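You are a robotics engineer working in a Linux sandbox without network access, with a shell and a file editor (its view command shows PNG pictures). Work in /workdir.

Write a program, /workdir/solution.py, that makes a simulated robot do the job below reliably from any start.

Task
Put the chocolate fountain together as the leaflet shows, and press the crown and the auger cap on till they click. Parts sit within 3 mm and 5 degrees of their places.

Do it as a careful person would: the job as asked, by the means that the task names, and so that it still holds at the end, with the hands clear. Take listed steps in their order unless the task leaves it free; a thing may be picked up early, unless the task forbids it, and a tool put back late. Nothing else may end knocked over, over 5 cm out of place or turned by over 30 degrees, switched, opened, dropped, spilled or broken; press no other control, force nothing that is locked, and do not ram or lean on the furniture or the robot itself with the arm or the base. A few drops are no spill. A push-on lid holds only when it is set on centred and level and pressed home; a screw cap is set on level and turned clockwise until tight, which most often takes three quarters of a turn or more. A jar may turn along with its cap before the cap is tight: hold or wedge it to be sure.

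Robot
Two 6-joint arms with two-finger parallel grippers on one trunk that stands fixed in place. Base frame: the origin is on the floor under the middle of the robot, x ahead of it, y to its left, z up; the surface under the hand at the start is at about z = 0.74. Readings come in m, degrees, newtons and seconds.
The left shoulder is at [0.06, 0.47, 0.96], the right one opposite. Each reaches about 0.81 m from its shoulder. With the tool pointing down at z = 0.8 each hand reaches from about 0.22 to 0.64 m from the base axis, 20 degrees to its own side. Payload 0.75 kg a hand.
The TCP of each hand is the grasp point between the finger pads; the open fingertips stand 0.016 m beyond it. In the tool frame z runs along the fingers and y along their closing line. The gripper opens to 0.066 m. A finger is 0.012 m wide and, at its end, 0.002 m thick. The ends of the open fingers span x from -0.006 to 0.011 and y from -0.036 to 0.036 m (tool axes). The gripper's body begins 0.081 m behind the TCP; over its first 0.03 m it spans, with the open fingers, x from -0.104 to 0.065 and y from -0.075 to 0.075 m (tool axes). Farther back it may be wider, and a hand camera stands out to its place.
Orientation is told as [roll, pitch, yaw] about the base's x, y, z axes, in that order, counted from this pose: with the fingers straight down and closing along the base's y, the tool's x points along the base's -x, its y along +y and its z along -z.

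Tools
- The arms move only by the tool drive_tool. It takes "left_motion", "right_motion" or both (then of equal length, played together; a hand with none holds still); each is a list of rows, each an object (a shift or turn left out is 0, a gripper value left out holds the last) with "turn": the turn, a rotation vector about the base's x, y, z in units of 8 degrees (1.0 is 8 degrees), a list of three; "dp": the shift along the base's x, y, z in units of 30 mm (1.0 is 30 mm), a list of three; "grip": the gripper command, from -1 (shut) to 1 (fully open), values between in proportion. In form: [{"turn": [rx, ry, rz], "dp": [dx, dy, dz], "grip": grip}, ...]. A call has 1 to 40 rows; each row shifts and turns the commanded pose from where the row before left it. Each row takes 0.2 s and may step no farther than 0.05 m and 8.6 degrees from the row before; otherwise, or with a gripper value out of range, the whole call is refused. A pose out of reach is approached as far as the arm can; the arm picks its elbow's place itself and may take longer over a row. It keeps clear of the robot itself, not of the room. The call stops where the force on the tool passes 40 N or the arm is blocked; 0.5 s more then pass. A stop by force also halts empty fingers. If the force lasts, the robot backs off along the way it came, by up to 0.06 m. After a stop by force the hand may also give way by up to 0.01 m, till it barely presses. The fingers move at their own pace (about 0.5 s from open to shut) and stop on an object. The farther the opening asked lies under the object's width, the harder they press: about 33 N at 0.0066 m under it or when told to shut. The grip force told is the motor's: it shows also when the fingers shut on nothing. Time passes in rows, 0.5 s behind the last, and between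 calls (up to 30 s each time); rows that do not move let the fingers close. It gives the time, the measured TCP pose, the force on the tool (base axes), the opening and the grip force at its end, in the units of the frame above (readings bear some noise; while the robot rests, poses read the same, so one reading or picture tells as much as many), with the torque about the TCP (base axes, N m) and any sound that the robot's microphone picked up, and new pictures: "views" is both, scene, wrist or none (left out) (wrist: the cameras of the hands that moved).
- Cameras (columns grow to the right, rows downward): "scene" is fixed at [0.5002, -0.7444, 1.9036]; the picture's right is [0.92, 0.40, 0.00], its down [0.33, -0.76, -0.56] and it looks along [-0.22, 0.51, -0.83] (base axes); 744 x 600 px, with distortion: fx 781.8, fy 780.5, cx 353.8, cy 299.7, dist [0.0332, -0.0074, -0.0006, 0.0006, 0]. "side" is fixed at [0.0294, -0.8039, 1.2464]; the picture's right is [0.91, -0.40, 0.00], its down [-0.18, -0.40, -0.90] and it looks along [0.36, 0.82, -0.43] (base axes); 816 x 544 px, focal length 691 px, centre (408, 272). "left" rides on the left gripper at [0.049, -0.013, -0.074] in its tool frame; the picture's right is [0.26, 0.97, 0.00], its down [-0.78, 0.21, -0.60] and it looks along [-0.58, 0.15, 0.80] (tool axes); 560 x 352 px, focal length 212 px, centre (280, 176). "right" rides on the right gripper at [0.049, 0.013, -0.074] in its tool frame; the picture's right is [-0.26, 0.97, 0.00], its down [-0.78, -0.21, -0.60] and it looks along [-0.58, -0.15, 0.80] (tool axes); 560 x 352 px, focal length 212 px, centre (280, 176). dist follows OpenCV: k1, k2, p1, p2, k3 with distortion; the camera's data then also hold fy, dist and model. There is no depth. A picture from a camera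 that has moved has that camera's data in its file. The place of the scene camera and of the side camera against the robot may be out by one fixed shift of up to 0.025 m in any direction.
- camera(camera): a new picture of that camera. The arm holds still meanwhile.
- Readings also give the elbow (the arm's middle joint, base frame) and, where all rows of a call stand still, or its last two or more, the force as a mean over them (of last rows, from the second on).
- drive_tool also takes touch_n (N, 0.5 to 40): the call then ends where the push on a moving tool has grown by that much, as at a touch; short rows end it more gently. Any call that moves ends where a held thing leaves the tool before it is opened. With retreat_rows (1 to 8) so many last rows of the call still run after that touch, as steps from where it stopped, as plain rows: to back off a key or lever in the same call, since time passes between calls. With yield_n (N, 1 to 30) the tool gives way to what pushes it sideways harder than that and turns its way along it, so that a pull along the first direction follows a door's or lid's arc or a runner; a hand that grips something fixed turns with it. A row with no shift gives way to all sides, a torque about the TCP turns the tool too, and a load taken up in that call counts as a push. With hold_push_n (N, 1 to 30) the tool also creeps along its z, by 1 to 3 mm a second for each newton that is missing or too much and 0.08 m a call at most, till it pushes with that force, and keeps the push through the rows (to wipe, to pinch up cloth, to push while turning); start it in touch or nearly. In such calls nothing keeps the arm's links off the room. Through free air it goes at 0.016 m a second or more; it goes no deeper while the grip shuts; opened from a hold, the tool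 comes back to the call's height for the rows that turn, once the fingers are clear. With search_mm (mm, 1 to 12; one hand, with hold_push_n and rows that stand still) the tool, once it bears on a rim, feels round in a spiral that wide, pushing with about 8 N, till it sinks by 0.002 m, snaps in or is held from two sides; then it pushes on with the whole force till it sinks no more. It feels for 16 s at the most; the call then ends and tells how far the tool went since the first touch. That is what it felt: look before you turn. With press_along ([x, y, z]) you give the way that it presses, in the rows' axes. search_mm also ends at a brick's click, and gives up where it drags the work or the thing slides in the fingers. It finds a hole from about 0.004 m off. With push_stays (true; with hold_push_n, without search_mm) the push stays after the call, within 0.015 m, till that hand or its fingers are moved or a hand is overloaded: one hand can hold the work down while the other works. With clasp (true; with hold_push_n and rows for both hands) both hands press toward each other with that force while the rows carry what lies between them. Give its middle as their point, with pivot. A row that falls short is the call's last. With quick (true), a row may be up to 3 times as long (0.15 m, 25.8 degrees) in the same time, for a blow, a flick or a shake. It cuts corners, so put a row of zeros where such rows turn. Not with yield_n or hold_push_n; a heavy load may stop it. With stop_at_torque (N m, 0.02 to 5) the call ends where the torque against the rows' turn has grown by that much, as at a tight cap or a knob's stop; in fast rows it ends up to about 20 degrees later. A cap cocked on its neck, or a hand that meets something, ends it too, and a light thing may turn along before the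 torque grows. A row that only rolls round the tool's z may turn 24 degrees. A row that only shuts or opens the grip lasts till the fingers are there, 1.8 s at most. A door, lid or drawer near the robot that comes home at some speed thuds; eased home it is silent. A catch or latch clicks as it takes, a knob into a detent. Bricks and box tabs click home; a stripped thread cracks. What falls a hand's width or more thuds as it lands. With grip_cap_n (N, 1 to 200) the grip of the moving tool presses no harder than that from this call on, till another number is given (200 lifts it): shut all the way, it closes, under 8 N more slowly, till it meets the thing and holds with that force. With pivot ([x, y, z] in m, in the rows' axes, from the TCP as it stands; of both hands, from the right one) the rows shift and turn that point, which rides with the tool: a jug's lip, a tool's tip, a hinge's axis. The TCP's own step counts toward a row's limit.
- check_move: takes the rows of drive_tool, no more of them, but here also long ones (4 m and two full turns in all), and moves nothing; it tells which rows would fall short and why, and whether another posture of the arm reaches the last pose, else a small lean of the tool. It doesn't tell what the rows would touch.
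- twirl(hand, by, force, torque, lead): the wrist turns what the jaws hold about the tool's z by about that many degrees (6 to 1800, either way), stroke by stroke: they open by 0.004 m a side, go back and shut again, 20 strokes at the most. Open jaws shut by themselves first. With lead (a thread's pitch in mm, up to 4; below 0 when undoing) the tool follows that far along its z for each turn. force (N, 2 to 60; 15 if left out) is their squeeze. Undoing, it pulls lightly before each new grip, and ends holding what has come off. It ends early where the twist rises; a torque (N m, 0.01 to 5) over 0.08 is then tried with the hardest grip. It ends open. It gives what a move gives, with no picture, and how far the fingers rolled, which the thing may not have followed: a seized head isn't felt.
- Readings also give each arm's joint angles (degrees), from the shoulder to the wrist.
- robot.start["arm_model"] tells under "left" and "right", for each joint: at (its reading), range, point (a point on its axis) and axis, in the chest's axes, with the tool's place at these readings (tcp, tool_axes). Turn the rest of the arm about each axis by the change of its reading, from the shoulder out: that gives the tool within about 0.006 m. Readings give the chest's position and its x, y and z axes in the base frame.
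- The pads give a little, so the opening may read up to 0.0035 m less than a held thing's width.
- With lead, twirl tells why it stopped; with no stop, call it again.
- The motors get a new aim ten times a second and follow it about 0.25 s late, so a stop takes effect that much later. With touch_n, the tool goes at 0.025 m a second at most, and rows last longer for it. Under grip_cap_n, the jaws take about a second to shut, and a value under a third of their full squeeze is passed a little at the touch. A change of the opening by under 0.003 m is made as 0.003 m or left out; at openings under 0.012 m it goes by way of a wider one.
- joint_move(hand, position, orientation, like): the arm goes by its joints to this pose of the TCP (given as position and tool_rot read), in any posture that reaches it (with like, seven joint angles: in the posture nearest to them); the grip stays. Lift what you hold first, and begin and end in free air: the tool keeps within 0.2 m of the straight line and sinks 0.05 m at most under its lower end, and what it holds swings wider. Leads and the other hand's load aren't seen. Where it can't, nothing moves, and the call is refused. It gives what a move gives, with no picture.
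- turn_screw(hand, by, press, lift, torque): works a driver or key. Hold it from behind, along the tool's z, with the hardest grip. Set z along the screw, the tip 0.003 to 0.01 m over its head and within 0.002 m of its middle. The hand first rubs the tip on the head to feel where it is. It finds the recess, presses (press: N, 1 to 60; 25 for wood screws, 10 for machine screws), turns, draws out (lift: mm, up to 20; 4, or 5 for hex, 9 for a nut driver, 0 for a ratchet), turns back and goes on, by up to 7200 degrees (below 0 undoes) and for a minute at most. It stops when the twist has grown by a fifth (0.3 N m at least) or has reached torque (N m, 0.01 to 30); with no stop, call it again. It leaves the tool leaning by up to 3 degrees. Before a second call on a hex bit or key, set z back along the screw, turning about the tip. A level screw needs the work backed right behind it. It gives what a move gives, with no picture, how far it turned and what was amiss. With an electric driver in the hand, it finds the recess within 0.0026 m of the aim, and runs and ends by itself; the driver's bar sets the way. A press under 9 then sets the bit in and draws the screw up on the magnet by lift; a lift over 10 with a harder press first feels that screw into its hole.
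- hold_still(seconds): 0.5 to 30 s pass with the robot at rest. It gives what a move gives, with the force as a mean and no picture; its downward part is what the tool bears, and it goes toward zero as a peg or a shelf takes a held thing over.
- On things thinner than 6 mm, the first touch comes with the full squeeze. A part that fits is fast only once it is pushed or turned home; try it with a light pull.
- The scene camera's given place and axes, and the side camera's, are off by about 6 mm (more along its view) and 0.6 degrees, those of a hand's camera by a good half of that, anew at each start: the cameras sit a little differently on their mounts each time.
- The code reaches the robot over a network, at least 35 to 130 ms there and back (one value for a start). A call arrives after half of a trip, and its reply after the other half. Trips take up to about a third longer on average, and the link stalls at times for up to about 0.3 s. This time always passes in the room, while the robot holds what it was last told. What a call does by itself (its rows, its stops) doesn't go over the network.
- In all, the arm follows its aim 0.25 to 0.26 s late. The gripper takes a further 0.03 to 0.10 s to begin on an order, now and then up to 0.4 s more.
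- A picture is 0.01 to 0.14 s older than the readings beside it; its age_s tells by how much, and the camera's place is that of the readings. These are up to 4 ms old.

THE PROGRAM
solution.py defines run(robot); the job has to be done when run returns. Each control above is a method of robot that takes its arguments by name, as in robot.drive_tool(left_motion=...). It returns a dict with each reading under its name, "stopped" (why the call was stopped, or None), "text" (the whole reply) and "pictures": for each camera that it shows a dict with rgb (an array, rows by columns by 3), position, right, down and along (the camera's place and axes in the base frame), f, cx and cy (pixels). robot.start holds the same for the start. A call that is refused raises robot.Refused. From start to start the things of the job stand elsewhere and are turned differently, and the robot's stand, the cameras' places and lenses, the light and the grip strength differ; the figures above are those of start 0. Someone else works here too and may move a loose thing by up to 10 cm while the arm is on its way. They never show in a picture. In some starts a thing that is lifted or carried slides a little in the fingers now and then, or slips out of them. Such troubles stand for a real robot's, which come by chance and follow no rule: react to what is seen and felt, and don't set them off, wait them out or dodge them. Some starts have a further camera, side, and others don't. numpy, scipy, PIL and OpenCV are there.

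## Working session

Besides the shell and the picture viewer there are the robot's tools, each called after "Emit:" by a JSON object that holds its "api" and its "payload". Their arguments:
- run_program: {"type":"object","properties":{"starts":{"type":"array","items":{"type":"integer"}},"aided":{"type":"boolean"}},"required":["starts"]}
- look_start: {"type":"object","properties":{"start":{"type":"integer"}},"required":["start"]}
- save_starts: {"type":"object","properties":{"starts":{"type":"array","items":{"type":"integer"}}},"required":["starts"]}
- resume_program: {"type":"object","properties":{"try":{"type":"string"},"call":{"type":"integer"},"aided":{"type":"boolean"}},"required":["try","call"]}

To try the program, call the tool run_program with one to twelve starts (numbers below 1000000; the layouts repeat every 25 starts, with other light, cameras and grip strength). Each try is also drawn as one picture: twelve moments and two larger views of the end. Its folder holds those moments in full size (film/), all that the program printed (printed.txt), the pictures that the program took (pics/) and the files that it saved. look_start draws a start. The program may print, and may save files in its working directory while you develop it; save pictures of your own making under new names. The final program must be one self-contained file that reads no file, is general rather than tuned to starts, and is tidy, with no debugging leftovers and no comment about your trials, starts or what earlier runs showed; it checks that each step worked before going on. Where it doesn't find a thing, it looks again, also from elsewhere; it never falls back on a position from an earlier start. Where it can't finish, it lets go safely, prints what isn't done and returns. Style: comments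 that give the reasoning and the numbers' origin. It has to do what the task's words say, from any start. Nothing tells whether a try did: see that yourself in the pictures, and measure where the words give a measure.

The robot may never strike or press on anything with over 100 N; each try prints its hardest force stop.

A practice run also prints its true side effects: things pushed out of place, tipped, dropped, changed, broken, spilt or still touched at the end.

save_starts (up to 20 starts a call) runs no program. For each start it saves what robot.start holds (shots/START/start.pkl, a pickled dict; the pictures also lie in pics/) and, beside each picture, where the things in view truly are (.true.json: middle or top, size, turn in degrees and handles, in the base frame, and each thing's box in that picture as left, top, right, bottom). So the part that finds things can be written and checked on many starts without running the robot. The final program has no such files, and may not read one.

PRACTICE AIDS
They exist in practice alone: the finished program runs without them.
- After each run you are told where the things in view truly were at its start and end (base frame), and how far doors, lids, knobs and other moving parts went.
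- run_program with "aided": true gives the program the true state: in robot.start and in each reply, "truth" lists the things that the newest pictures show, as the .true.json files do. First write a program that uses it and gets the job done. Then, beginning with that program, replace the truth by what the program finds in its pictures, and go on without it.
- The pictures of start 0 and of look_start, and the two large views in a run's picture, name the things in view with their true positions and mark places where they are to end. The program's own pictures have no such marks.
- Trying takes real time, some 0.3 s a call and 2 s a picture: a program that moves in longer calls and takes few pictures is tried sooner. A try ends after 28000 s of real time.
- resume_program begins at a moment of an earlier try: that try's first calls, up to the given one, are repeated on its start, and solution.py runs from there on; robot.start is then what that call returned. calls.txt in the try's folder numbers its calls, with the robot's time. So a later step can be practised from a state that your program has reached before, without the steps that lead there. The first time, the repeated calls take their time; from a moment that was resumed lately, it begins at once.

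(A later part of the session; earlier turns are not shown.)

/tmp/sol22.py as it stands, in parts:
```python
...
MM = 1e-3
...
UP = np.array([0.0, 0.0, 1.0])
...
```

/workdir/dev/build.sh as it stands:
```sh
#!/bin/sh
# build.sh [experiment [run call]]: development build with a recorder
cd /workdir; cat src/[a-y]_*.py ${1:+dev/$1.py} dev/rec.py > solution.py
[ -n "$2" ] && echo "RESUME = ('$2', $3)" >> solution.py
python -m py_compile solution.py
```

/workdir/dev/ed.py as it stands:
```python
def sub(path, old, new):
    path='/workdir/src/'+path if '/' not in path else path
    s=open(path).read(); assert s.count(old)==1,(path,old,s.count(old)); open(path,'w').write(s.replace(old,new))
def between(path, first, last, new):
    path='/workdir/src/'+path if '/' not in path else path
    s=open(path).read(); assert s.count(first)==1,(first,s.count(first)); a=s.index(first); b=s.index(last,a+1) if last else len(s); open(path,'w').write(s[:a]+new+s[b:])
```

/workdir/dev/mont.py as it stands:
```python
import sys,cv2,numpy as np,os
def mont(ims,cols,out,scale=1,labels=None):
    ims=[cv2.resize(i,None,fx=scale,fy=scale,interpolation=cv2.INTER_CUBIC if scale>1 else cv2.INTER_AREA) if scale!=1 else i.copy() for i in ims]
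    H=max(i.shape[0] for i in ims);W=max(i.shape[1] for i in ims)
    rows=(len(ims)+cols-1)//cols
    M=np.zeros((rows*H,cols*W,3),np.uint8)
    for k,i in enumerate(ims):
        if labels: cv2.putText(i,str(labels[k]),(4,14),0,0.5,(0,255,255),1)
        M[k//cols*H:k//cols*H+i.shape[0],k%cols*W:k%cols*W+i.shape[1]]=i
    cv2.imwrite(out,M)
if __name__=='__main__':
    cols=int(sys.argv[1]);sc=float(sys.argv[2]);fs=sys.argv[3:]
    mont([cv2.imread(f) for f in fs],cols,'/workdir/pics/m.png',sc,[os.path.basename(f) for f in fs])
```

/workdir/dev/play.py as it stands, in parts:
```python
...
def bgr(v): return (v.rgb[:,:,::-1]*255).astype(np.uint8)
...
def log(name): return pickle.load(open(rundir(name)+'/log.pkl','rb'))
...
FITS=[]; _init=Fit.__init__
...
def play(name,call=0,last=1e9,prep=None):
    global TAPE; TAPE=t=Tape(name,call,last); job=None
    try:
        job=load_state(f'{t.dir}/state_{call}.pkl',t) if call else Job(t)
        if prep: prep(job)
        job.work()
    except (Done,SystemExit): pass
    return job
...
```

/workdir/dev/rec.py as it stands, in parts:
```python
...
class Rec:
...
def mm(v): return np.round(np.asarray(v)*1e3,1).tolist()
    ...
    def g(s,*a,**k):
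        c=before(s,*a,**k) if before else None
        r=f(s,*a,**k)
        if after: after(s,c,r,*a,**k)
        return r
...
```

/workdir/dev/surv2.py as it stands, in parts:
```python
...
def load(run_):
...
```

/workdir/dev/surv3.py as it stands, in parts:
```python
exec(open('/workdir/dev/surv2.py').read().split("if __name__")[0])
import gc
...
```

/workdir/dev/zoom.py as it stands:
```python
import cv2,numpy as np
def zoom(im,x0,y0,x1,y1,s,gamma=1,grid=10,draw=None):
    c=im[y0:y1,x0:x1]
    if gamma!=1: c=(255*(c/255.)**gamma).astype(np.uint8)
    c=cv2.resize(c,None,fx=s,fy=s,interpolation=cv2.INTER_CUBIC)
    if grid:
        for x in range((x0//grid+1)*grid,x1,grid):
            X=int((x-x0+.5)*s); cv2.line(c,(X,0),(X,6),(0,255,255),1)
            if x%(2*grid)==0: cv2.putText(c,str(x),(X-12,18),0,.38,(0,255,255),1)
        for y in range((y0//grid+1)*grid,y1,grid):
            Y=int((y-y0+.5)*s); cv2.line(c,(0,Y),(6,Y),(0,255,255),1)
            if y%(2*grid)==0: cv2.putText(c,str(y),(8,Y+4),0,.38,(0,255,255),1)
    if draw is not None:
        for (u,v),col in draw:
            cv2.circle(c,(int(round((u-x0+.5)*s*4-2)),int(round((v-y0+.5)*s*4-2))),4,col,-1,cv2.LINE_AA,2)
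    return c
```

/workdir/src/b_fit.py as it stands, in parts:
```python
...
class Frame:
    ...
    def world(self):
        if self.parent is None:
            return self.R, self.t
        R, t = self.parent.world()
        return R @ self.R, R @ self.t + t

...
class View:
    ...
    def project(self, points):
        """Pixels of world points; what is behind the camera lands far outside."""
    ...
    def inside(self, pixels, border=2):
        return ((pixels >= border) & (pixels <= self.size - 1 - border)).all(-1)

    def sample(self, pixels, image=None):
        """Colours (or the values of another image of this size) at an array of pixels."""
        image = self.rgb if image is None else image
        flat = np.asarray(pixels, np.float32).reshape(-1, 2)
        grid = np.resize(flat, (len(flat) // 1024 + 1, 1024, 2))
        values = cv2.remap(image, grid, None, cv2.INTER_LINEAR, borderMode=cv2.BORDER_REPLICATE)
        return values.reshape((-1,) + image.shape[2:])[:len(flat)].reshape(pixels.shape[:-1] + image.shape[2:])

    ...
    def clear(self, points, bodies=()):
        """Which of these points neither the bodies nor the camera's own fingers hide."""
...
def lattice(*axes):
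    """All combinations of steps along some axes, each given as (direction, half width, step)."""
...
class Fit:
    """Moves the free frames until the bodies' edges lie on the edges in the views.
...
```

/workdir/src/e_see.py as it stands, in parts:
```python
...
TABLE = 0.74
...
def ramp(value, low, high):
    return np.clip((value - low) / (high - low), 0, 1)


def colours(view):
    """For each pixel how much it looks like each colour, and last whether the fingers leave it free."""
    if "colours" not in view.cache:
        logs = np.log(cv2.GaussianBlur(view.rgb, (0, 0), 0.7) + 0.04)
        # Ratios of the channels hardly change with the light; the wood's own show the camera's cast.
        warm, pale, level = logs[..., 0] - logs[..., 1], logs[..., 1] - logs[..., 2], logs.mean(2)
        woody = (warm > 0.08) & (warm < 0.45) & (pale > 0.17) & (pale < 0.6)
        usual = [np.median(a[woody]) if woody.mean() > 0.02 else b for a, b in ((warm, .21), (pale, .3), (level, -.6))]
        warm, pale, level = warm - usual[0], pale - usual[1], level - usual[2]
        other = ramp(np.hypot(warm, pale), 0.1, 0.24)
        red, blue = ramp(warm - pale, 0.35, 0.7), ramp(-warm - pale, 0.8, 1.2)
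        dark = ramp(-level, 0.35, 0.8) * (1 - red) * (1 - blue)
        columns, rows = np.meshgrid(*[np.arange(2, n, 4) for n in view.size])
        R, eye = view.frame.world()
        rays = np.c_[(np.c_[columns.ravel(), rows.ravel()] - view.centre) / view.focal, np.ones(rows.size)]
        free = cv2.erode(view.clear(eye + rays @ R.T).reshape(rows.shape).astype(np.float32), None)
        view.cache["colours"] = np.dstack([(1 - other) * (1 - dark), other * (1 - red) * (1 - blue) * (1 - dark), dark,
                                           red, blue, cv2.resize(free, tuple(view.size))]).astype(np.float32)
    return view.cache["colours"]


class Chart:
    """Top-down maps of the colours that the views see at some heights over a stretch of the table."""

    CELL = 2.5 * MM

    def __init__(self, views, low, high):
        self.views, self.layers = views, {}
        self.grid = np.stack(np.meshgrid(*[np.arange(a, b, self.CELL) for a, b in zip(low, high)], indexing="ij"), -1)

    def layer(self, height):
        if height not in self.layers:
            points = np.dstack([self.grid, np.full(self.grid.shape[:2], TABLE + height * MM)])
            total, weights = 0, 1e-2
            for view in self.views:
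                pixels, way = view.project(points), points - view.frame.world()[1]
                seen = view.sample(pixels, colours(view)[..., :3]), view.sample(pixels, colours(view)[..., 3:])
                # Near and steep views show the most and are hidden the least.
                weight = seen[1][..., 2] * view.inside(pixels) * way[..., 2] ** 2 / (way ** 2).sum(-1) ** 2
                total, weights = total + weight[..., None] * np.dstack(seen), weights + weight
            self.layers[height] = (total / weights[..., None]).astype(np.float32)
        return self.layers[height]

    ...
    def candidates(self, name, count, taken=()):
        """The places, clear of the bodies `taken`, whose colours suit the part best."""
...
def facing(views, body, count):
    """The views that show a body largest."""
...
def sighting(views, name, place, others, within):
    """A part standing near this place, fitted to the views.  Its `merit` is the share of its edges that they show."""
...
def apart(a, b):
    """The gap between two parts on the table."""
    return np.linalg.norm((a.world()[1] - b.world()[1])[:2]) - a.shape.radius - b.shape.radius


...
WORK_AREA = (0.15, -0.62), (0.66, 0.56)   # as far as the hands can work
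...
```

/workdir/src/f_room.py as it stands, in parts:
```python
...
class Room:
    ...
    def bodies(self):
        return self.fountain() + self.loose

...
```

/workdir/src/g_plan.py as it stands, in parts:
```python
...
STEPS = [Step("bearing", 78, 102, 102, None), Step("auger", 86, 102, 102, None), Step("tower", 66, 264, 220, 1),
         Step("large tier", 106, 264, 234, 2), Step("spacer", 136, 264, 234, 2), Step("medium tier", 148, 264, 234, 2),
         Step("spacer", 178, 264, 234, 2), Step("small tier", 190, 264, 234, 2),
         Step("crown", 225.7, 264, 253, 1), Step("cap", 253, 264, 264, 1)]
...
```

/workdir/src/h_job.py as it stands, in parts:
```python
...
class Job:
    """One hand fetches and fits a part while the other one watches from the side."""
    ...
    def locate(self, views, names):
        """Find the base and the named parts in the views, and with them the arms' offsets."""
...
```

View /workdir/runs/030_start123/film.png

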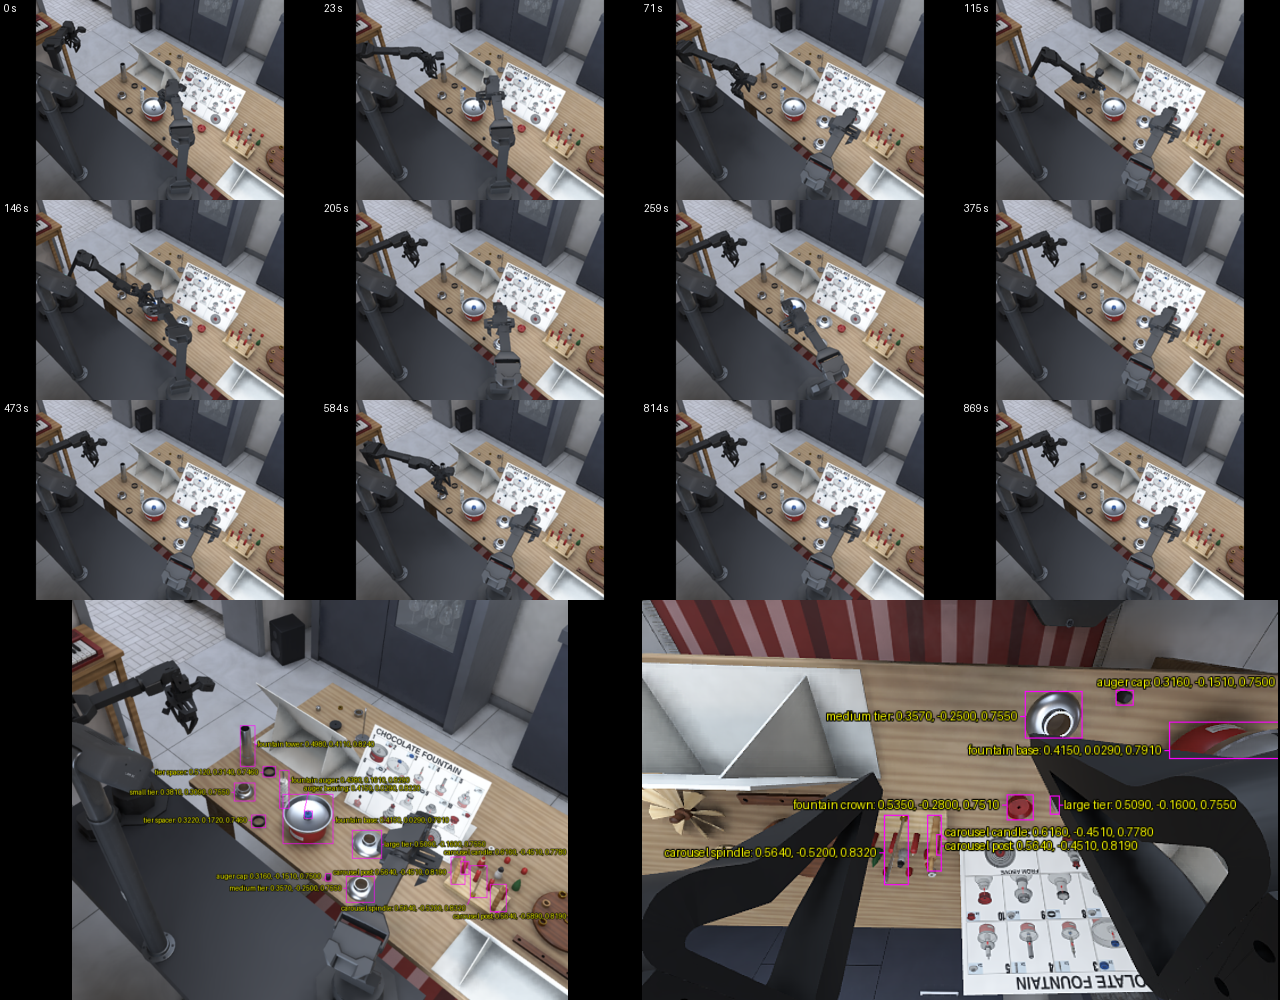

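```bash
cd /workdir; cat > /tmp/a.py <<'E'
import sys; sys.path.insert(0,'/workdir/dev')
exec(open('/workdir/dev/play.py').read())
V={}
def loc(s,views,names): V['v']=views; V['job']=s; _loc(s,views,names); raise Done
_loc=Job.locate; Job.locate=loc
ims=[]
for run_ in ('030_start123','030_start117'):
    play(run_)
    views=V['v']
    for i in (1,3,5,9):
        v=views[i]; c=colours(v); ims.append(bgr(v))
    for i in (1,3,5,9):
        v=views[i]; c=colours(v)
        ims.append(np.clip(c[...,:5]@np.array([[60,140,200],[255,255,255],[0,0,0],[0,0,255],[255,0,0]]),0,255).astype(np.uint8))
    for v in views:
        logs = np.log(cv2.GaussianBlur(v.rgb, (0, 0), 0.7) + 0.04)
        warm, pale, level = logs[..., 0] - logs[..., 1], logs[..., 1] - logs[..., 2], logs.mean(2)
        woody = (warm > 0.08) & (warm < 0.45) & (pale > 0.17) & (pale < 0.6)
        print(run_,v.arm.name,woody.mean().round(2),[np.median(a[woody]).round(2) for a in (warm,pale,level)])
mont(ims,4,'/workdir/pics/m.png',.8)
E
python /tmp/a.py; cat dev/surv2.py
```

```text
030_start123 left 0.01 [np.float32(0.17), np.float32(0.26), np.float32(-1.13)]
030_start123 left 0.0 [np.float32(0.13), np.float32(0.22), np.float32(-0.97)]
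030_start123 left 0.01 [np.float32(0.14), np.float32(0.21), np.float32(-1.04)]
030_start123 left 0.01 [np.float32(0.18), np.float32(0.23), np.float32(-0.98)]
030_start123 left 0.0 [np.float32(0.14), np.float32(0.22), np.float32(-0.87)]
030_start123 left 0.0 [np.float32(0.09), np.float32(0.18), np.float32(-1.06)]
030_start123 left 0.0 [np.float32(0.16), np.float32(0.24), np.float32(-1.0)]
030_start123 right 0.22 [np.float32(0.15), np.float32(0.2), np.float32(-0.67)]
030_start123 right 0.18 [np.float32(0.15), np.float32(0.19), np.float32(-0.4)]
030_start123 right 0.17 [np.float32(0.15), np.float32(0.18), np.float32(-0.53)]
030_start123 right 0.14 [np.float32(0.15), np.float32(0.18), np.float32(-0.51)]
030_start123 right 0.13 [np.float32(0.15), np.float32(0.19), np.float32(-0.62)]
030_start123 right 0.25 [np.float32(0.15), np.float32(0.19), np.float32(-0.48)]
030_start123 right 0.25 [np.float32(0.15), np.float32(0.19), np.float32(-0.51)]
030_start117 left 0.21 [np.float32(0.17), np.float32(0.26), np.float32(-1.01)]
030_start117 left 0.22 [np.float32(0.17), np.float32(0.27), np.float32(-0.98)]
030_start117 left 0.27 [np.float32(0.17), np.float32(0.28), np.float32(-0.95)]
030_start117 left 0.24 [np.float32(0.17), np.float32(0.28), np.float32(-1.09)]
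030_start117 left 0.13 [np.float32(0.17), np.float32(0.27), np.float32(-1.2)]
030_start117 left 0.18 [np.float32(0.18), np.float32(0.28), np.float32(-1.12)]
030_start117 left 0.12 [np.float32(0.18), np.float32(0.28), np.float32(-0.97)]
030_start117 right 0.38 [np.float32(0.19), np.float32(0.29), np.float32(-1.02)]
030_start117 right 0.34 [np.float32(0.19), np.float32(0.29), np.float32(-1.04)]
030_start117 right 0.23 [np.float32(0.2), np.float32(0.28), np.float32(-1.07)]
030_start117 right 0.21 [np.float32(0.19), np.float32(0.28), np.float32(-1.1)]
030_start117 right 0.12 [np.float32(0.2), np.float32(0.29), np.float32(-1.23)]
030_start117 right 0.27 [np.float32(0.2), np.float32(0.3), np.float32(-1.02)]
030_start117 right 0.39 [np.float32(0.2), np.float32(0.3), np.float32(-0.95)]
import sys,os,time,types
exec(open('/workdir/dev/play.py').read())
def load(run_):
    o=pickle.load(open(f'/tmp/surv_{run_}.pkl','rb'))
    j=Job.__new__(Job); j.rig=Rig.__new__(Rig); j.room=Room(); j.base_seen=False; arms={}
    for n in SIDE:
        a=arms[n]=Arm.__new__(Arm); a.rig=j.rig; a.name=n; a.shoulder=SHOULDER*[1,-SIDE[n],1]; a.offset=np.zeros(6); a.mount=o['mounts'][n]
    j.arms=j.rig.arms=list(arms.values()); views=[]
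    for p,(n,R,t,read,op) in zip(o['pics'],o['views']):
        tool=Frame(R,t); v=View(dict(p,rgb=cv2.imdecode(p['rgb'],1)),Frame(*arms[n].mount,parent=tool)); v.arm,v.tool,v.fingers,v.read=arms[n],tool,fingers(tool,op),read; views.append(v)
    return j,views,o['truth']
def report(run_):
    FITS.clear(); j,views,T=load(run_); t0=time.time(); ok=j.locate(views,[s.name for s in STEPS]); out=[]
    shift=j.room.base.t[:2]-[c for n,c in T if n=='base'][0][:2]
    for b in sorted(j.room.loose,key=lambda b:b.name):
        e=min([np.linalg.norm(b.t[:2]-shift-c[:2]) for n,c in T if n==b.name]+[1])
        out.append('%s %.2f'%(b.name[:3],b.merit)+('(%.0f!)'%(e*1e3) if e>.012 else ''))
    print(run_,len(j.room.loose),*out,'%.0fs'%(time.time()-t0),flush=True)
if __name__=='__main__':
    for r in sys.argv[1:]: report(r)
```

View /workdir/pics/m.png

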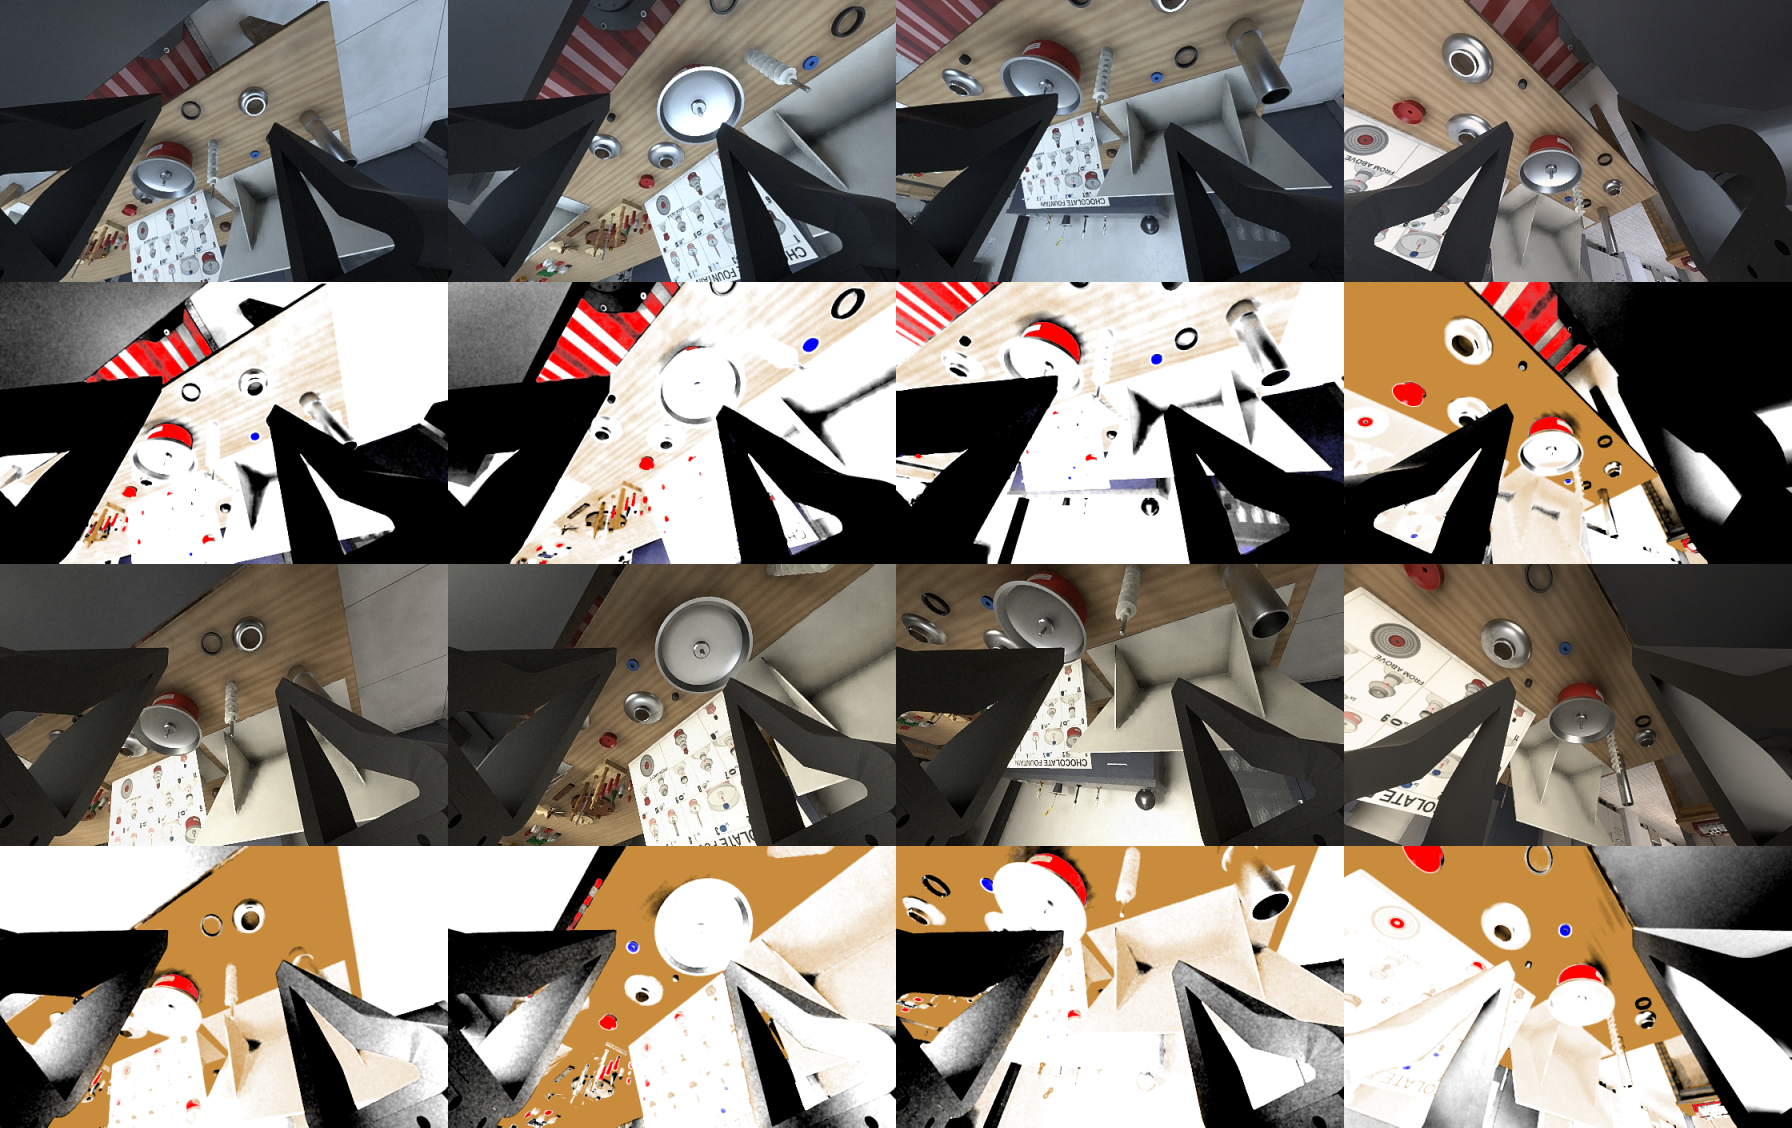

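```bash
cd /workdir; ls /tmp/surv_*.pkl | wc -l; ls dev | tr '\n' ' '; cat dev/surv.py 2>/dev/null | head -30; cat > /tmp/a.py <<'E'
import sys; sys.path.insert(0,'/workdir/dev')
exec(open('/workdir/dev/play.py').read())
V={}
def loc(s,views,names): V['v']=views; V['job']=s; _loc(s,views,names); raise Done
_loc=Job.locate; Job.locate=loc
play('030_start117'); views=V['v']; job=V['job']; room=job.room
true=np.array([.428,-.067,.74])+room.base.t*[1,1,0]-[.362,.064,0]
known=[b for b in room.bodies() if b.name!='cap']
ch=Chart(views,*WORK_AREA); C=ch.candidates('cap',30,known)
print([(i,mm(c[:2])) for i,c in enumerate(C) if np.linalg.norm(c-true)<.02],len(C))
b=sighting(views,'cap',true,known,.008); print(b.merit,b.t,true)
ims=[]
for v in facing(views,b,6):
    p=v.project(b.t+.01*UP).astype(int); box=np.r_[np.maximum(p-25,0),p+25]
    ims.append(zoom(bgr(v),*box,6,.8,0,[]))
for v in facing(views,b,6):
    p=v.project(b.t+.01*UP).astype(int); box=np.r_[np.maximum(p-25,0),p+25]; c=colours(v)
    ims.append(zoom(np.clip(c[...,:5]@np.array([[60,140,200],[255,255,255],[0,0,0],[0,0,255],[255,0,0]]),0,255).astype(np.uint8),*box,6,1,0,[]))
    print(v.arm.name,np.log(v.rgb[p[1],p[0]]+.04).mean().round(2),np.log(v.rgb[p[1],p[0]-12]+.04).mean().round(2))
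mont(ims,6,'/workdir/pics/m.png',1)
E
python /tmp/a.py
```

```text
28
aims.py ba.py build.sh det1.py e1.py e10.py e2.py e3.py e4.py e5.py e6.py e7.py e8.py e9.py ed.py err1.pkl err1.py err2.py explib.py fing0.py fing1.py fing2.py fing3.py fing4.py fog.py fog2.py geo.py geo2.py geo3.py geo4.py hov.py hov2.py hov3.py hov4.py jumps.py mont.py mounts.py n.sh pic.py plan1.py plan2.py plan3.py play.py rec.py slide.py slide2.py slips.py src_old stat.py surv.py surv2.py surv3.py sz.py sz2.py t1.py t2.py t3.py t4.py t5.py t6.py t7.py t8.py t9.py tr.py vis.py z1.py zoom.py """dump the views of the first survey of a run"""
import sys,os
run_=sys.argv[1]
os.environ['SOL']=f'/workdir/runs/{run_}/solution.py'
exec(open('/workdir/dev/play.py').read())
old=Job.locate
def grab(s,views,names):
    pics=[p for l in TAPE.L[1:TAPE.i+1] if l[0]=='camera' for p in l[2]['pictures'].values()]
    T={}
    for l in TAPE.L[:TAPE.i+1]:
        for t in l[2].get('truth',[]):
            n=_NAME.get(t['name'],t['name'])
            if n in SHAPES: T[(n,tuple(np.round(t['centre'],2)) if n=='spacer' else 0)]=t['centre']
    pickle.dump(dict(run=run_,pics=pics,views=[(v.arm.name,v.tool.R,v.tool.t,v.read,v.fingers[1].t[1]*2) for v in views],mounts={a.name:a.mount for a in s.arms},truth=[(k[0],c) for k,c in T.items()]),open(f'/tmp/surv_{run_}.pkl','wb'))
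    raise Done
Job.locate=grab
play(run_)
[] 30
0.7860650628470627 [ 0.42600495 -0.06900582  0.74000027] [ 0.42583112 -0.06880603  0.74      ]
right -1.02 -0.92
right -1.53 -0.74
left -1.87 -0.91
right -1.77 -1.01
right -1.51 -0.77
left -1.03 -0.99
```

View /workdir/pics/m.png

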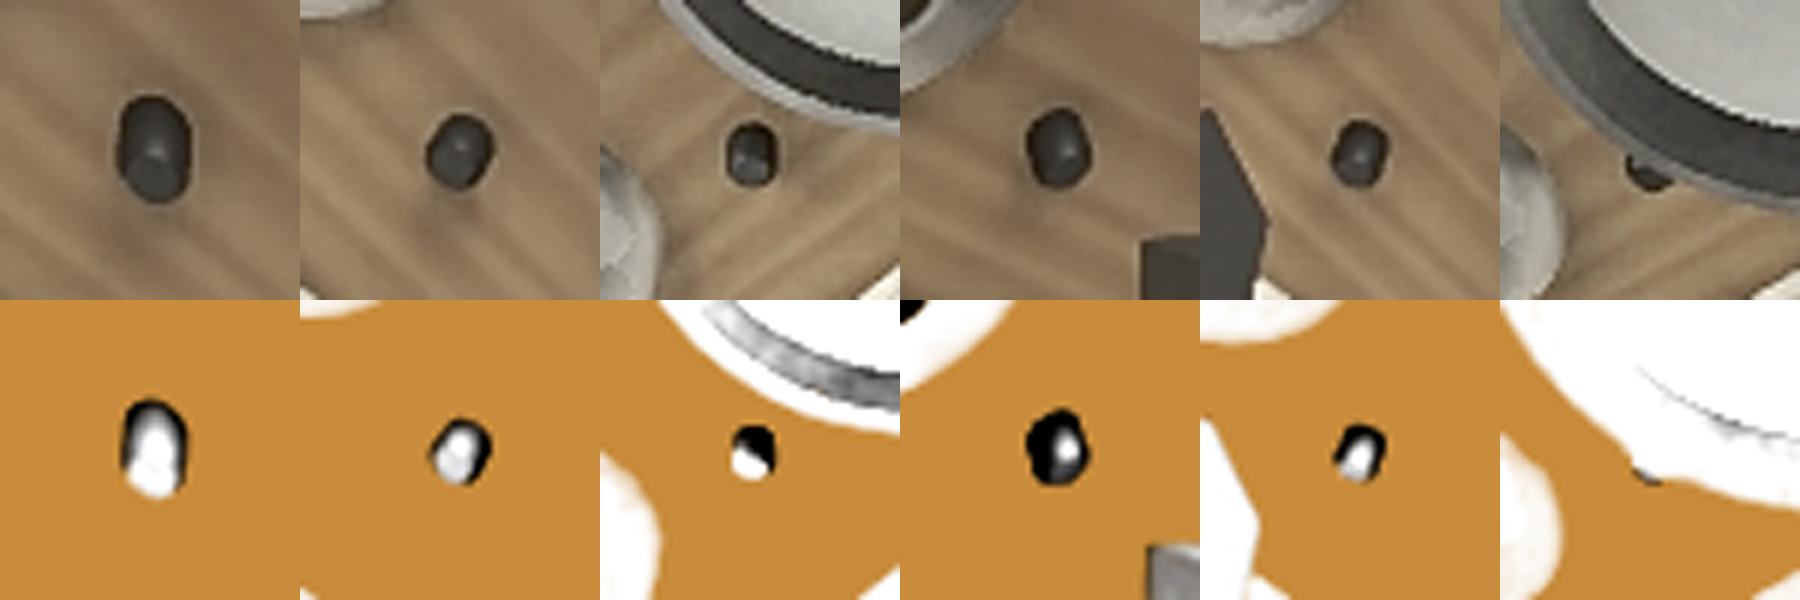

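```bash
cd /workdir; ls -d runs/029_* runs/030_* | sed 's/runs.//' | xargs -P2 -I{} sh -c 'NOTES=/dev/null python dev/surv.py {}' 2>&1 | tail -3; ls /tmp/surv_*.pkl | wc -l
PYTHONPATH=dev python - <<'E'
from ed import *
between('e_see.py','def colours(view):','class Chart:','''def tints(view):
    """Logarithms of each pixel's red/green and green/blue ratios, which hardly change with the light, and its level."""
    red, green, blue = np.moveaxis(np.log(cv2.GaussianBlur(view.rgb, (0, 0), 0.7) + 0.04), -1, 0)
    return np.dstack([red - green, green - blue, (red + green + blue) / 3])


def wood_tints(views):
    """How the table looks through one camera, with its colour cast."""
    points, seen = [0.38, -0.05, TABLE] + lattice(([1, 0, 0], 0.12, 0.01), ([0, 1, 0], 0.35, 0.01)), []
    for view in views:
        pixels = view.project(points)
        seen.append(view.sample(pixels, tints(view))[view.inside(pixels) & view.clear(points)])
    seen = np.vstack(seen)
    # Most of what hides the wood is greyer than it, and a little is redder.
    by_warmth = seen[np.argsort(seen[:, 0] + seen[:, 1])]
    return np.median(by_warmth[len(seen) // 2:len(seen) * 4 // 5], axis=0)


def colours(view, wood):
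    """For each pixel how much it looks like each colour, and last whether the fingers leave it free."""
    warm, pale, level = np.moveaxis(tints(view) - wood, -1, 0)
    other, dark = ramp(np.hypot(warm, pale), 0.1, 0.24), ramp(-level, 0.35, 0.8)
    red, blue = ramp(warm - pale, 0.35, 0.7), ramp(-warm - pale, 0.8, 1.2)
    grey = np.maximum(other, dark) * (1 - red) * (1 - blue)
    columns, rows = np.meshgrid(*[np.arange(2, n, 4) for n in view.size])
    R, eye = view.frame.world()
    rays = np.c_[(np.c_[columns.ravel(), rows.ravel()] - view.centre) / view.focal, np.ones(rows.size)]
    free = cv2.erode(view.clear(eye + rays @ R.T).reshape(rows.shape).astype(np.float32), None)
    # Black plastic shines and steel mirrors dark things, so each grey counts for the other in part.
    return np.dstack([(1 - other) * (1 - dark), grey * (1 - 0.6 * dark), grey * (0.4 + 0.6 * dark), red, blue,
                      cv2.resize(free, tuple(view.size))]).astype(np.float32)


''')
sub('e_see.py','''        self.views, self.layers = views, {}
''','''        self.views, self.layers = views, {}
        wood = {arm: wood_tints([view for view in views if view.arm is arm]) for arm in {view.arm for view in views}}
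        self.colours = [colours(view, wood[view.arm]) for view in views]
''')
sub('e_see.py','''            for view in self.views:
                pixels, way = view.project(points), points - view.frame.world()[1]
                seen = view.sample(pixels, colours(view)[..., :3]), view.sample(pixels, colours(view)[..., 3:])
''','''            for view, image in zip(self.views, self.colours):
                pixels, way = view.project(points), points - view.frame.world()[1]
                seen = view.sample(pixels, image[..., :3]), view.sample(pixels, image[..., 3:])
''')
E
sh dev/build.sh
cat > dev/surv4.py <<'E'
"""surv4.py [cast] runs: rank of each true part among the colour candidates, and the merits"""
import sys,os
os.environ['NOTES']='/dev/null'
exec(open('/workdir/dev/surv2.py').read().split("def report")[0])
def report(run_,cast):
    FITS.clear(); j,views,T=load(run_); t0=time.time()
    for a in j.arms: a.goal=np.zeros(6)
    if cast:
        rng=np.random.default_rng(sum(map(ord,run_))+int(cast*100)); g={a:np.exp(rng.normal(0,cast,3)*[1,.5,1]+rng.normal(0,2*cast)) for a in j.arms}
        for v in views: v.rgb=np.clip(v.rgb*g[v.arm],0,1).astype(np.float32)
    ok=j.locate(views,[s.name for s in STEPS]); out=[]; dt=time.time()-t0
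    shift=j.room.base.t[:2]-[c for n,c in T if n=='base'][0][:2]; ch=Chart(views,*WORK_AREA)
    for b in sorted(j.room.loose,key=lambda b:b.name):
        e=min([np.linalg.norm(b.t[:2]-shift-c[:2]) for n,c in T if n==b.name]+[1])
        rank=next((i for i,c in enumerate(ch.candidates(b.name,20,[j.room.base])) if np.linalg.norm(c-b.t)<5*MM+.2*b.shape.radius),99)
        out.append('%s %.2f'%(b.name[:3],b.merit)+('#%d'%rank if rank>1 else '')+('(%.0f!)'%(e*1e3) if e>.012 else ''))
    print(run_[4:],ok,len(j.room.loose),*out,'%.0fs'%dt,flush=True)
for r in sys.argv[2:]: report(r,float(sys.argv[1]))
E
ls /tmp/surv_*.pkl | sed 's/.*surv_//;s/.pkl//' | xargs -P2 -n13 timeout 500 python dev/surv4.py 0
```

```text
52
start6 True 10 aug 0.68 bea 0.84 cap 0.81 cro 0.80 lar 0.89 med 0.85 sma 0.83 spa 0.79 spa 0.74 tow 0.83 13s
start0 True 10 aug 0.59 bea 0.60 cap 0.77 cro 0.73 lar 0.81 med 0.69 sma 0.73 spa 0.68 spa 0.59 tow 0.68 13s
start2 True 10 aug 0.69#2 bea 0.86 cap 0.71 cro 0.69 lar 0.80 med 0.84 sma 0.86 spa 0.77 spa 0.73 tow 0.85 10s
start7 True 10 aug 0.59 bea 0.75 cap 0.79 cro 0.73 lar 0.82 med 0.83 sma 0.65 spa 0.70 spa 0.60 tow 0.71 13s
start9 True 10 aug 0.68 bea 0.80 cap 0.81 cro 0.77 lar 0.80 med 0.78 sma 0.73 spa 0.75 spa 0.67 tow 0.81 11s
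start3 True 10 aug 0.70#99 bea 0.82 cap 0.82 cro 0.71 lar 0.78 med 0.82 sma 0.85 spa 0.83 spa 0.76 tow 0.82 15s
start16 True 10 aug 0.52 bea 0.74 cap 0.72 cro 0.74 lar 0.77 med 0.77 sma 0.75 spa 0.73 spa 0.56 tow 0.68 16s
start8 True 10 aug 0.56 bea 0.79 cap 0.64 cro 0.74 lar 0.77 med 0.76 sma 0.76#3 spa 0.78 spa 0.65 tow 0.71 14s
start17 True 10 aug 0.74 bea 0.83 cap 0.75 cro 0.73 lar 0.81 med 0.84 sma 0.81 spa 0.75 spa 0.74 tow 0.81 11s
start1 True 10 aug 0.51 bea 0.68 cap 0.67 cro 0.50 lar 0.62 med 0.61 sma 0.70 spa 0.59 spa 0.55 tow 0.66 18s
start18 True 10 aug 0.65 bea 0.77 cap 0.82 cro 0.76 lar 0.81 med 0.80 sma 0.77#2 spa 0.69 spa 0.53 tow 0.74 16s
start10 True 10 aug 0.67 bea 0.83 cap 0.83 cro 0.77 lar 0.84 med 0.81 sma 0.85 spa 0.77 spa 0.76 tow 0.79 11s
start19 True 10 aug 0.70#10 bea 0.57 cap 0.76 cro 0.74 lar 0.80 med 0.78 sma 0.78 spa 0.73 spa 0.69 tow 0.83 14s
start11 True 9 aug 0.57#99 bea 0.61 cap 0.73 cro 0.68 lar 0.72 med 0.77 spa 0.70 spa 0.70 tow 0.63#4 14s
start20 True 10 aug 0.68 bea 0.83 cap 0.82 cro 0.73 lar 0.81 med 0.72 sma 0.79 spa 0.76 spa 0.71 tow 0.80 9s
start12 True 10 aug 0.62 bea 0.73 cap 0.73 cro 0.69 lar 0.70 med 0.72 sma 0.84 spa 0.70 spa 0.57 tow 0.78 14s
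start21 True 9 aug 0.53#3 bea 0.74 cap 0.75 cro 0.68 lar 0.72 med 0.78 sma 0.79#4 spa 0.70 spa 0.61 16s
start13 True 10 aug 0.71#2 bea 0.82 cap 0.82 cro 0.73 lar 0.82 med 0.85 sma 0.85 spa 0.80 spa 0.75 tow 0.81 11s
start22 True 10 aug 0.70 bea 0.78 cap 0.62 cro 0.80 lar 0.81 med 0.75 sma 0.84#2 spa 0.85 spa 0.72 tow 0.75 10s
start14 True 10 aug 0.64 bea 0.78 cap 0.68 cro 0.66 lar 0.73 med 0.77 sma 0.81 spa 0.80 spa 0.68 tow 0.75 11s
start23 True 10 aug 0.66#3 bea 0.80 cap 0.81 cro 0.81 lar 0.82 med 0.86 sma 0.81 spa 0.60 spa 0.59 tow 0.80 11s
start15 True 10 aug 0.65 bea 0.82 cap 0.80 cro 0.79 lar 0.82 med 0.74 sma 0.83 spa 0.78 spa 0.73 tow 0.75 14s
start24 True 10 aug 0.63#3 bea 0.79 cap 0.77 cro 0.71 lar 0.71 med 0.73 sma 0.80 spa 0.78 spa 0.69 tow 0.77 14s
start4 True 10 aug 0.54#4 bea 0.76 cap 0.74 cro 0.63 lar 0.68 med 0.73 sma 0.79 spa 0.63 spa 0.58 tow 0.75 15s
start25 True 10 aug 0.67 bea 0.68 cap 0.73 cro 0.71 lar 0.79 med 0.76 sma 0.81 spa 0.72 spa 0.71 tow 0.81 10s
start5 True 8 aug 0.59 bea 0.55 cap 0.62 cro 0.67 lar 0.79 med 0.72 sma 0.52 spa 0.75 14s
start5 True 10 aug 0.63 bea 0.70 cap 0.72 cro 0.65 lar 0.79 med 0.70 sma 0.68 spa 0.75 spa 0.56 tow 0.55#2 12s
start9 True 10 aug 0.67 bea 0.70 cap 0.81 cro 0.79 lar 0.80 med 0.80 sma 0.59 spa 0.75 spa 0.67 tow 0.66 12s
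start111 True 9 aug 0.46#99 bea 0.65 cap 0.68 cro 0.72 lar 0.77 med 0.74 spa 0.72 spa 0.71 tow 0.50 15s
start112 True 10 aug 0.66 bea 0.82 cap 0.82 cro 0.71 lar 0.77 med 0.77 sma 0.88 spa 0.70 spa 0.70 tow 0.79 13s
start100 True 10 aug 0.59 bea 0.64 cap 0.65 cro 0.66 lar 0.73 med 0.70 sma 0.70 spa 0.61 spa 0.60 tow 0.68 14s
start113 True 10 aug 0.71 bea 0.81 cap 0.80 cro 0.70 lar 0.77 med 0.84 sma 0.86 spa 0.76 spa 0.75 tow 0.83 10s
start101 True 10 aug 0.61 bea 0.81 cap 0.75 cro 0.54 lar 0.69 med 0.72 sma 0.81 spa 0.59 spa 0.55 tow 0.75 16s
start114 True 10 aug 0.49 bea 0.71 cap 0.71 cro 0.70 lar 0.74 med 0.72 sma 0.72 spa 0.68 spa 0.61 tow 0.69 12s
start102 True 10 aug 0.70#3 bea 0.85 cap 0.68 cro 0.72 lar 0.87 med 0.83 sma 0.86 spa 0.75 spa 0.72 tow 0.84 16s
start115 True 10 aug 0.65 bea 0.78 cap 0.71 cro 0.71 lar 0.74 med 0.79 sma 0.84 spa 0.73 spa 0.63 tow 0.74 12s
start116 True 10 aug 0.63 bea 0.78 cap 0.74 cro 0.71 lar 0.78 med 0.82 sma 0.79#2 spa 0.68 spa 0.62 tow 0.80 10s
start103 True 10 aug 0.66#7 bea 0.78 cap 0.80 cro 0.71 lar 0.83 med 0.83 sma 0.88 spa 0.71 spa 0.65 tow 0.77 14s
start117 True 10 aug 0.69 bea 0.78 cap 0.73#7 cro 0.79 lar 0.76 med 0.75 sma 0.76 spa 0.79 spa 0.79 tow 0.80 14s
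start104 True 10 aug 0.54#5 bea 0.76 cap 0.75 cro 0.72 lar 0.80 med 0.83 sma 0.81 spa 0.61 spa 0.57 tow 0.75 14s
start118 True 10 aug 0.68 bea 0.80 cap 0.86 cro 0.81 lar 0.82 med 0.82 sma 0.76#2 spa 0.77 spa 0.68 tow 0.69 14s
start105 True 7 aug 0.50 bea 0.48 cap 0.48 cro 0.63 lar 0.77 med 0.68 spa 0.65 18s
start119 True 10 aug 0.70#7 bea 0.78 cap 0.78 cro 0.73 lar 0.79 med 0.80 sma 0.76 spa 0.78 spa 0.74 tow 0.84 12s
start106 True 10 aug 0.70 bea 0.82 cap 0.82 cro 0.71 lar 0.78 med 0.82 sma 0.81 spa 0.81 spa 0.75 tow 0.85 12s
start120 True 10 aug 0.69 bea 0.83 cap 0.83 cro 0.74 lar 0.86 med 0.81 sma 0.84 spa 0.76 spa 0.76 tow 0.81 10s
start107 True 10 aug 0.73 bea 0.81 cap 0.82 cro 0.74 lar 0.81 med 0.82 sma 0.82 spa 0.77 spa 0.73 tow 0.83 11s
start121 True 9 aug 0.56#99 bea 0.74 cap 0.72 cro 0.63 lar 0.72 med 0.67 sma 0.79#4 spa 0.70 spa 0.63 16s
start108 True 10 aug 0.60#2 bea 0.80 cap 0.59 cro 0.69 lar 0.73 med 0.80 sma 0.63#2 spa 0.66 spa 0.61 tow 0.69 10s
start109 True 10 aug 0.69 bea 0.82 cap 0.82 cro 0.79 lar 0.81 med 0.80 sma 0.73 spa 0.76 spa 0.68 tow 0.81 12s
start122 True 10 aug 0.69 bea 0.76 cap 0.59 cro 0.69 lar 0.73 med 0.74 sma 0.85 spa 0.84 spa 0.69 tow 0.78 15s
start110 True 10 aug 0.69 bea 0.82 cap 0.82 cro 0.75 lar 0.84 med 0.86 sma 0.81 spa 0.79 spa 0.75 tow 0.82 13s
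start123 True 10 aug 0.74#2 bea 0.83 cap 0.83 cro 0.80 lar 0.84 med 0.84 sma 0.86#3 spa 0.74 spa 0.72 tow 0.83 13s
```

```bash
cd /workdir; cat > dev/surv5.py <<'E'
"""surv5.py runs: colour-free scan for each part in turn, the others being known"""
import sys,os
os.environ['NOTES']='/dev/null'
exec(open('/workdir/dev/surv2.py').read().split("def report")[0])
Fit.__init__=_init
def report(run_):
    j,views,T=load(run_)
    for a in j.arms: a.goal=np.zeros(6)
    j.locate(views,[s.name for s in STEPS]); out=[]
    (x0,y0),(x1,y1)=WORK_AREA
    tiles=[np.r_[x,y,TABLE] for x in np.arange(x0+.025,x1,.05) for y in np.arange(y0+.025,y1,.05)]
    for b in sorted(j.room.loose,key=lambda b:b.name):
        if b.name not in ('auger','cap','small tier','spacer','tower'): continue
        known=[o for o in j.room.bodies() if o is not b]; t0=time.time()
        seen=[sighting(views,b.name,p,known,.025) for p in tiles]
        seen=[s for s in seen if all(apart(s,o)>-8*MM for o in known)]
        true=max([s.merit for s in seen if np.linalg.norm(s.t-b.t)<.005]+[0]); false=max([(s.merit,mm(s.t[:2])) for s in seen if np.linalg.norm(s.t-b.t)>.012])
        out.append('%s %.2f/%.2f f%.2f%s %.0fs |'%(b.name[:3],true,b.merit,false[0],np.round(false[1]).astype(int).tolist(),time.time()-t0))
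    print(run_[4:],*out,flush=True)
for r in sys.argv[1:]: report(r)
E
echo 030_start117 030_start123 030_start119 029_start103 | xargs -P2 -n2 timeout 560 python dev/surv5.py
```

```text
start117 aug 0.69/0.69 f0.37[534, -584] 34s | cap 0.80/0.73 f0.47[590, -602] 5s | sma 0.80/0.76 f0.43[546, -313] 7s | spa 0.79/0.79 f0.35[528, -574] 6s | spa 0.80/0.79 f0.35[528, -574] 6s | tow 0.83/0.80 f0.38[498, -522] 8s |
start119 aug 0.70/0.70 f0.41[468, -576] 36s | cap 0.84/0.78 f0.39[599, -614] 5s | sma 0.83/0.76 f0.36[523, -577] 7s | spa 0.76/0.78 f0.37[556, -361] 6s | spa 0.74/0.74 f0.37[556, -361] 6s | tow 0.84/0.84 f0.39[465, -598] 8s |
start103 aug 0.65/0.66 f0.33[529, -572] 33s | cap 0.78/0.80 f0.38[525, -566] 5s | sma 0.88/0.88 f0.32[571, -572] 7s | spa 0.71/0.71 f0.44[536, 29] 6s | spa 0.68/0.65 f0.44[536, 29] 6s | tow 0.78/0.77 f0.34[507, -579] 8s |
start123 aug 0.74/0.74 f0.39[556, -533] 34s | cap 0.83/0.83 f0.49[549, -446] 5s | sma 0.87/0.86 f0.38[652, -590] 7s | spa 0.77/0.74 f0.36[622, -589] 6s | spa 0.72/0.72 f0.36[622, -589] 6s | tow 0.83/0.83 f0.37[570, -513] 8s |
```

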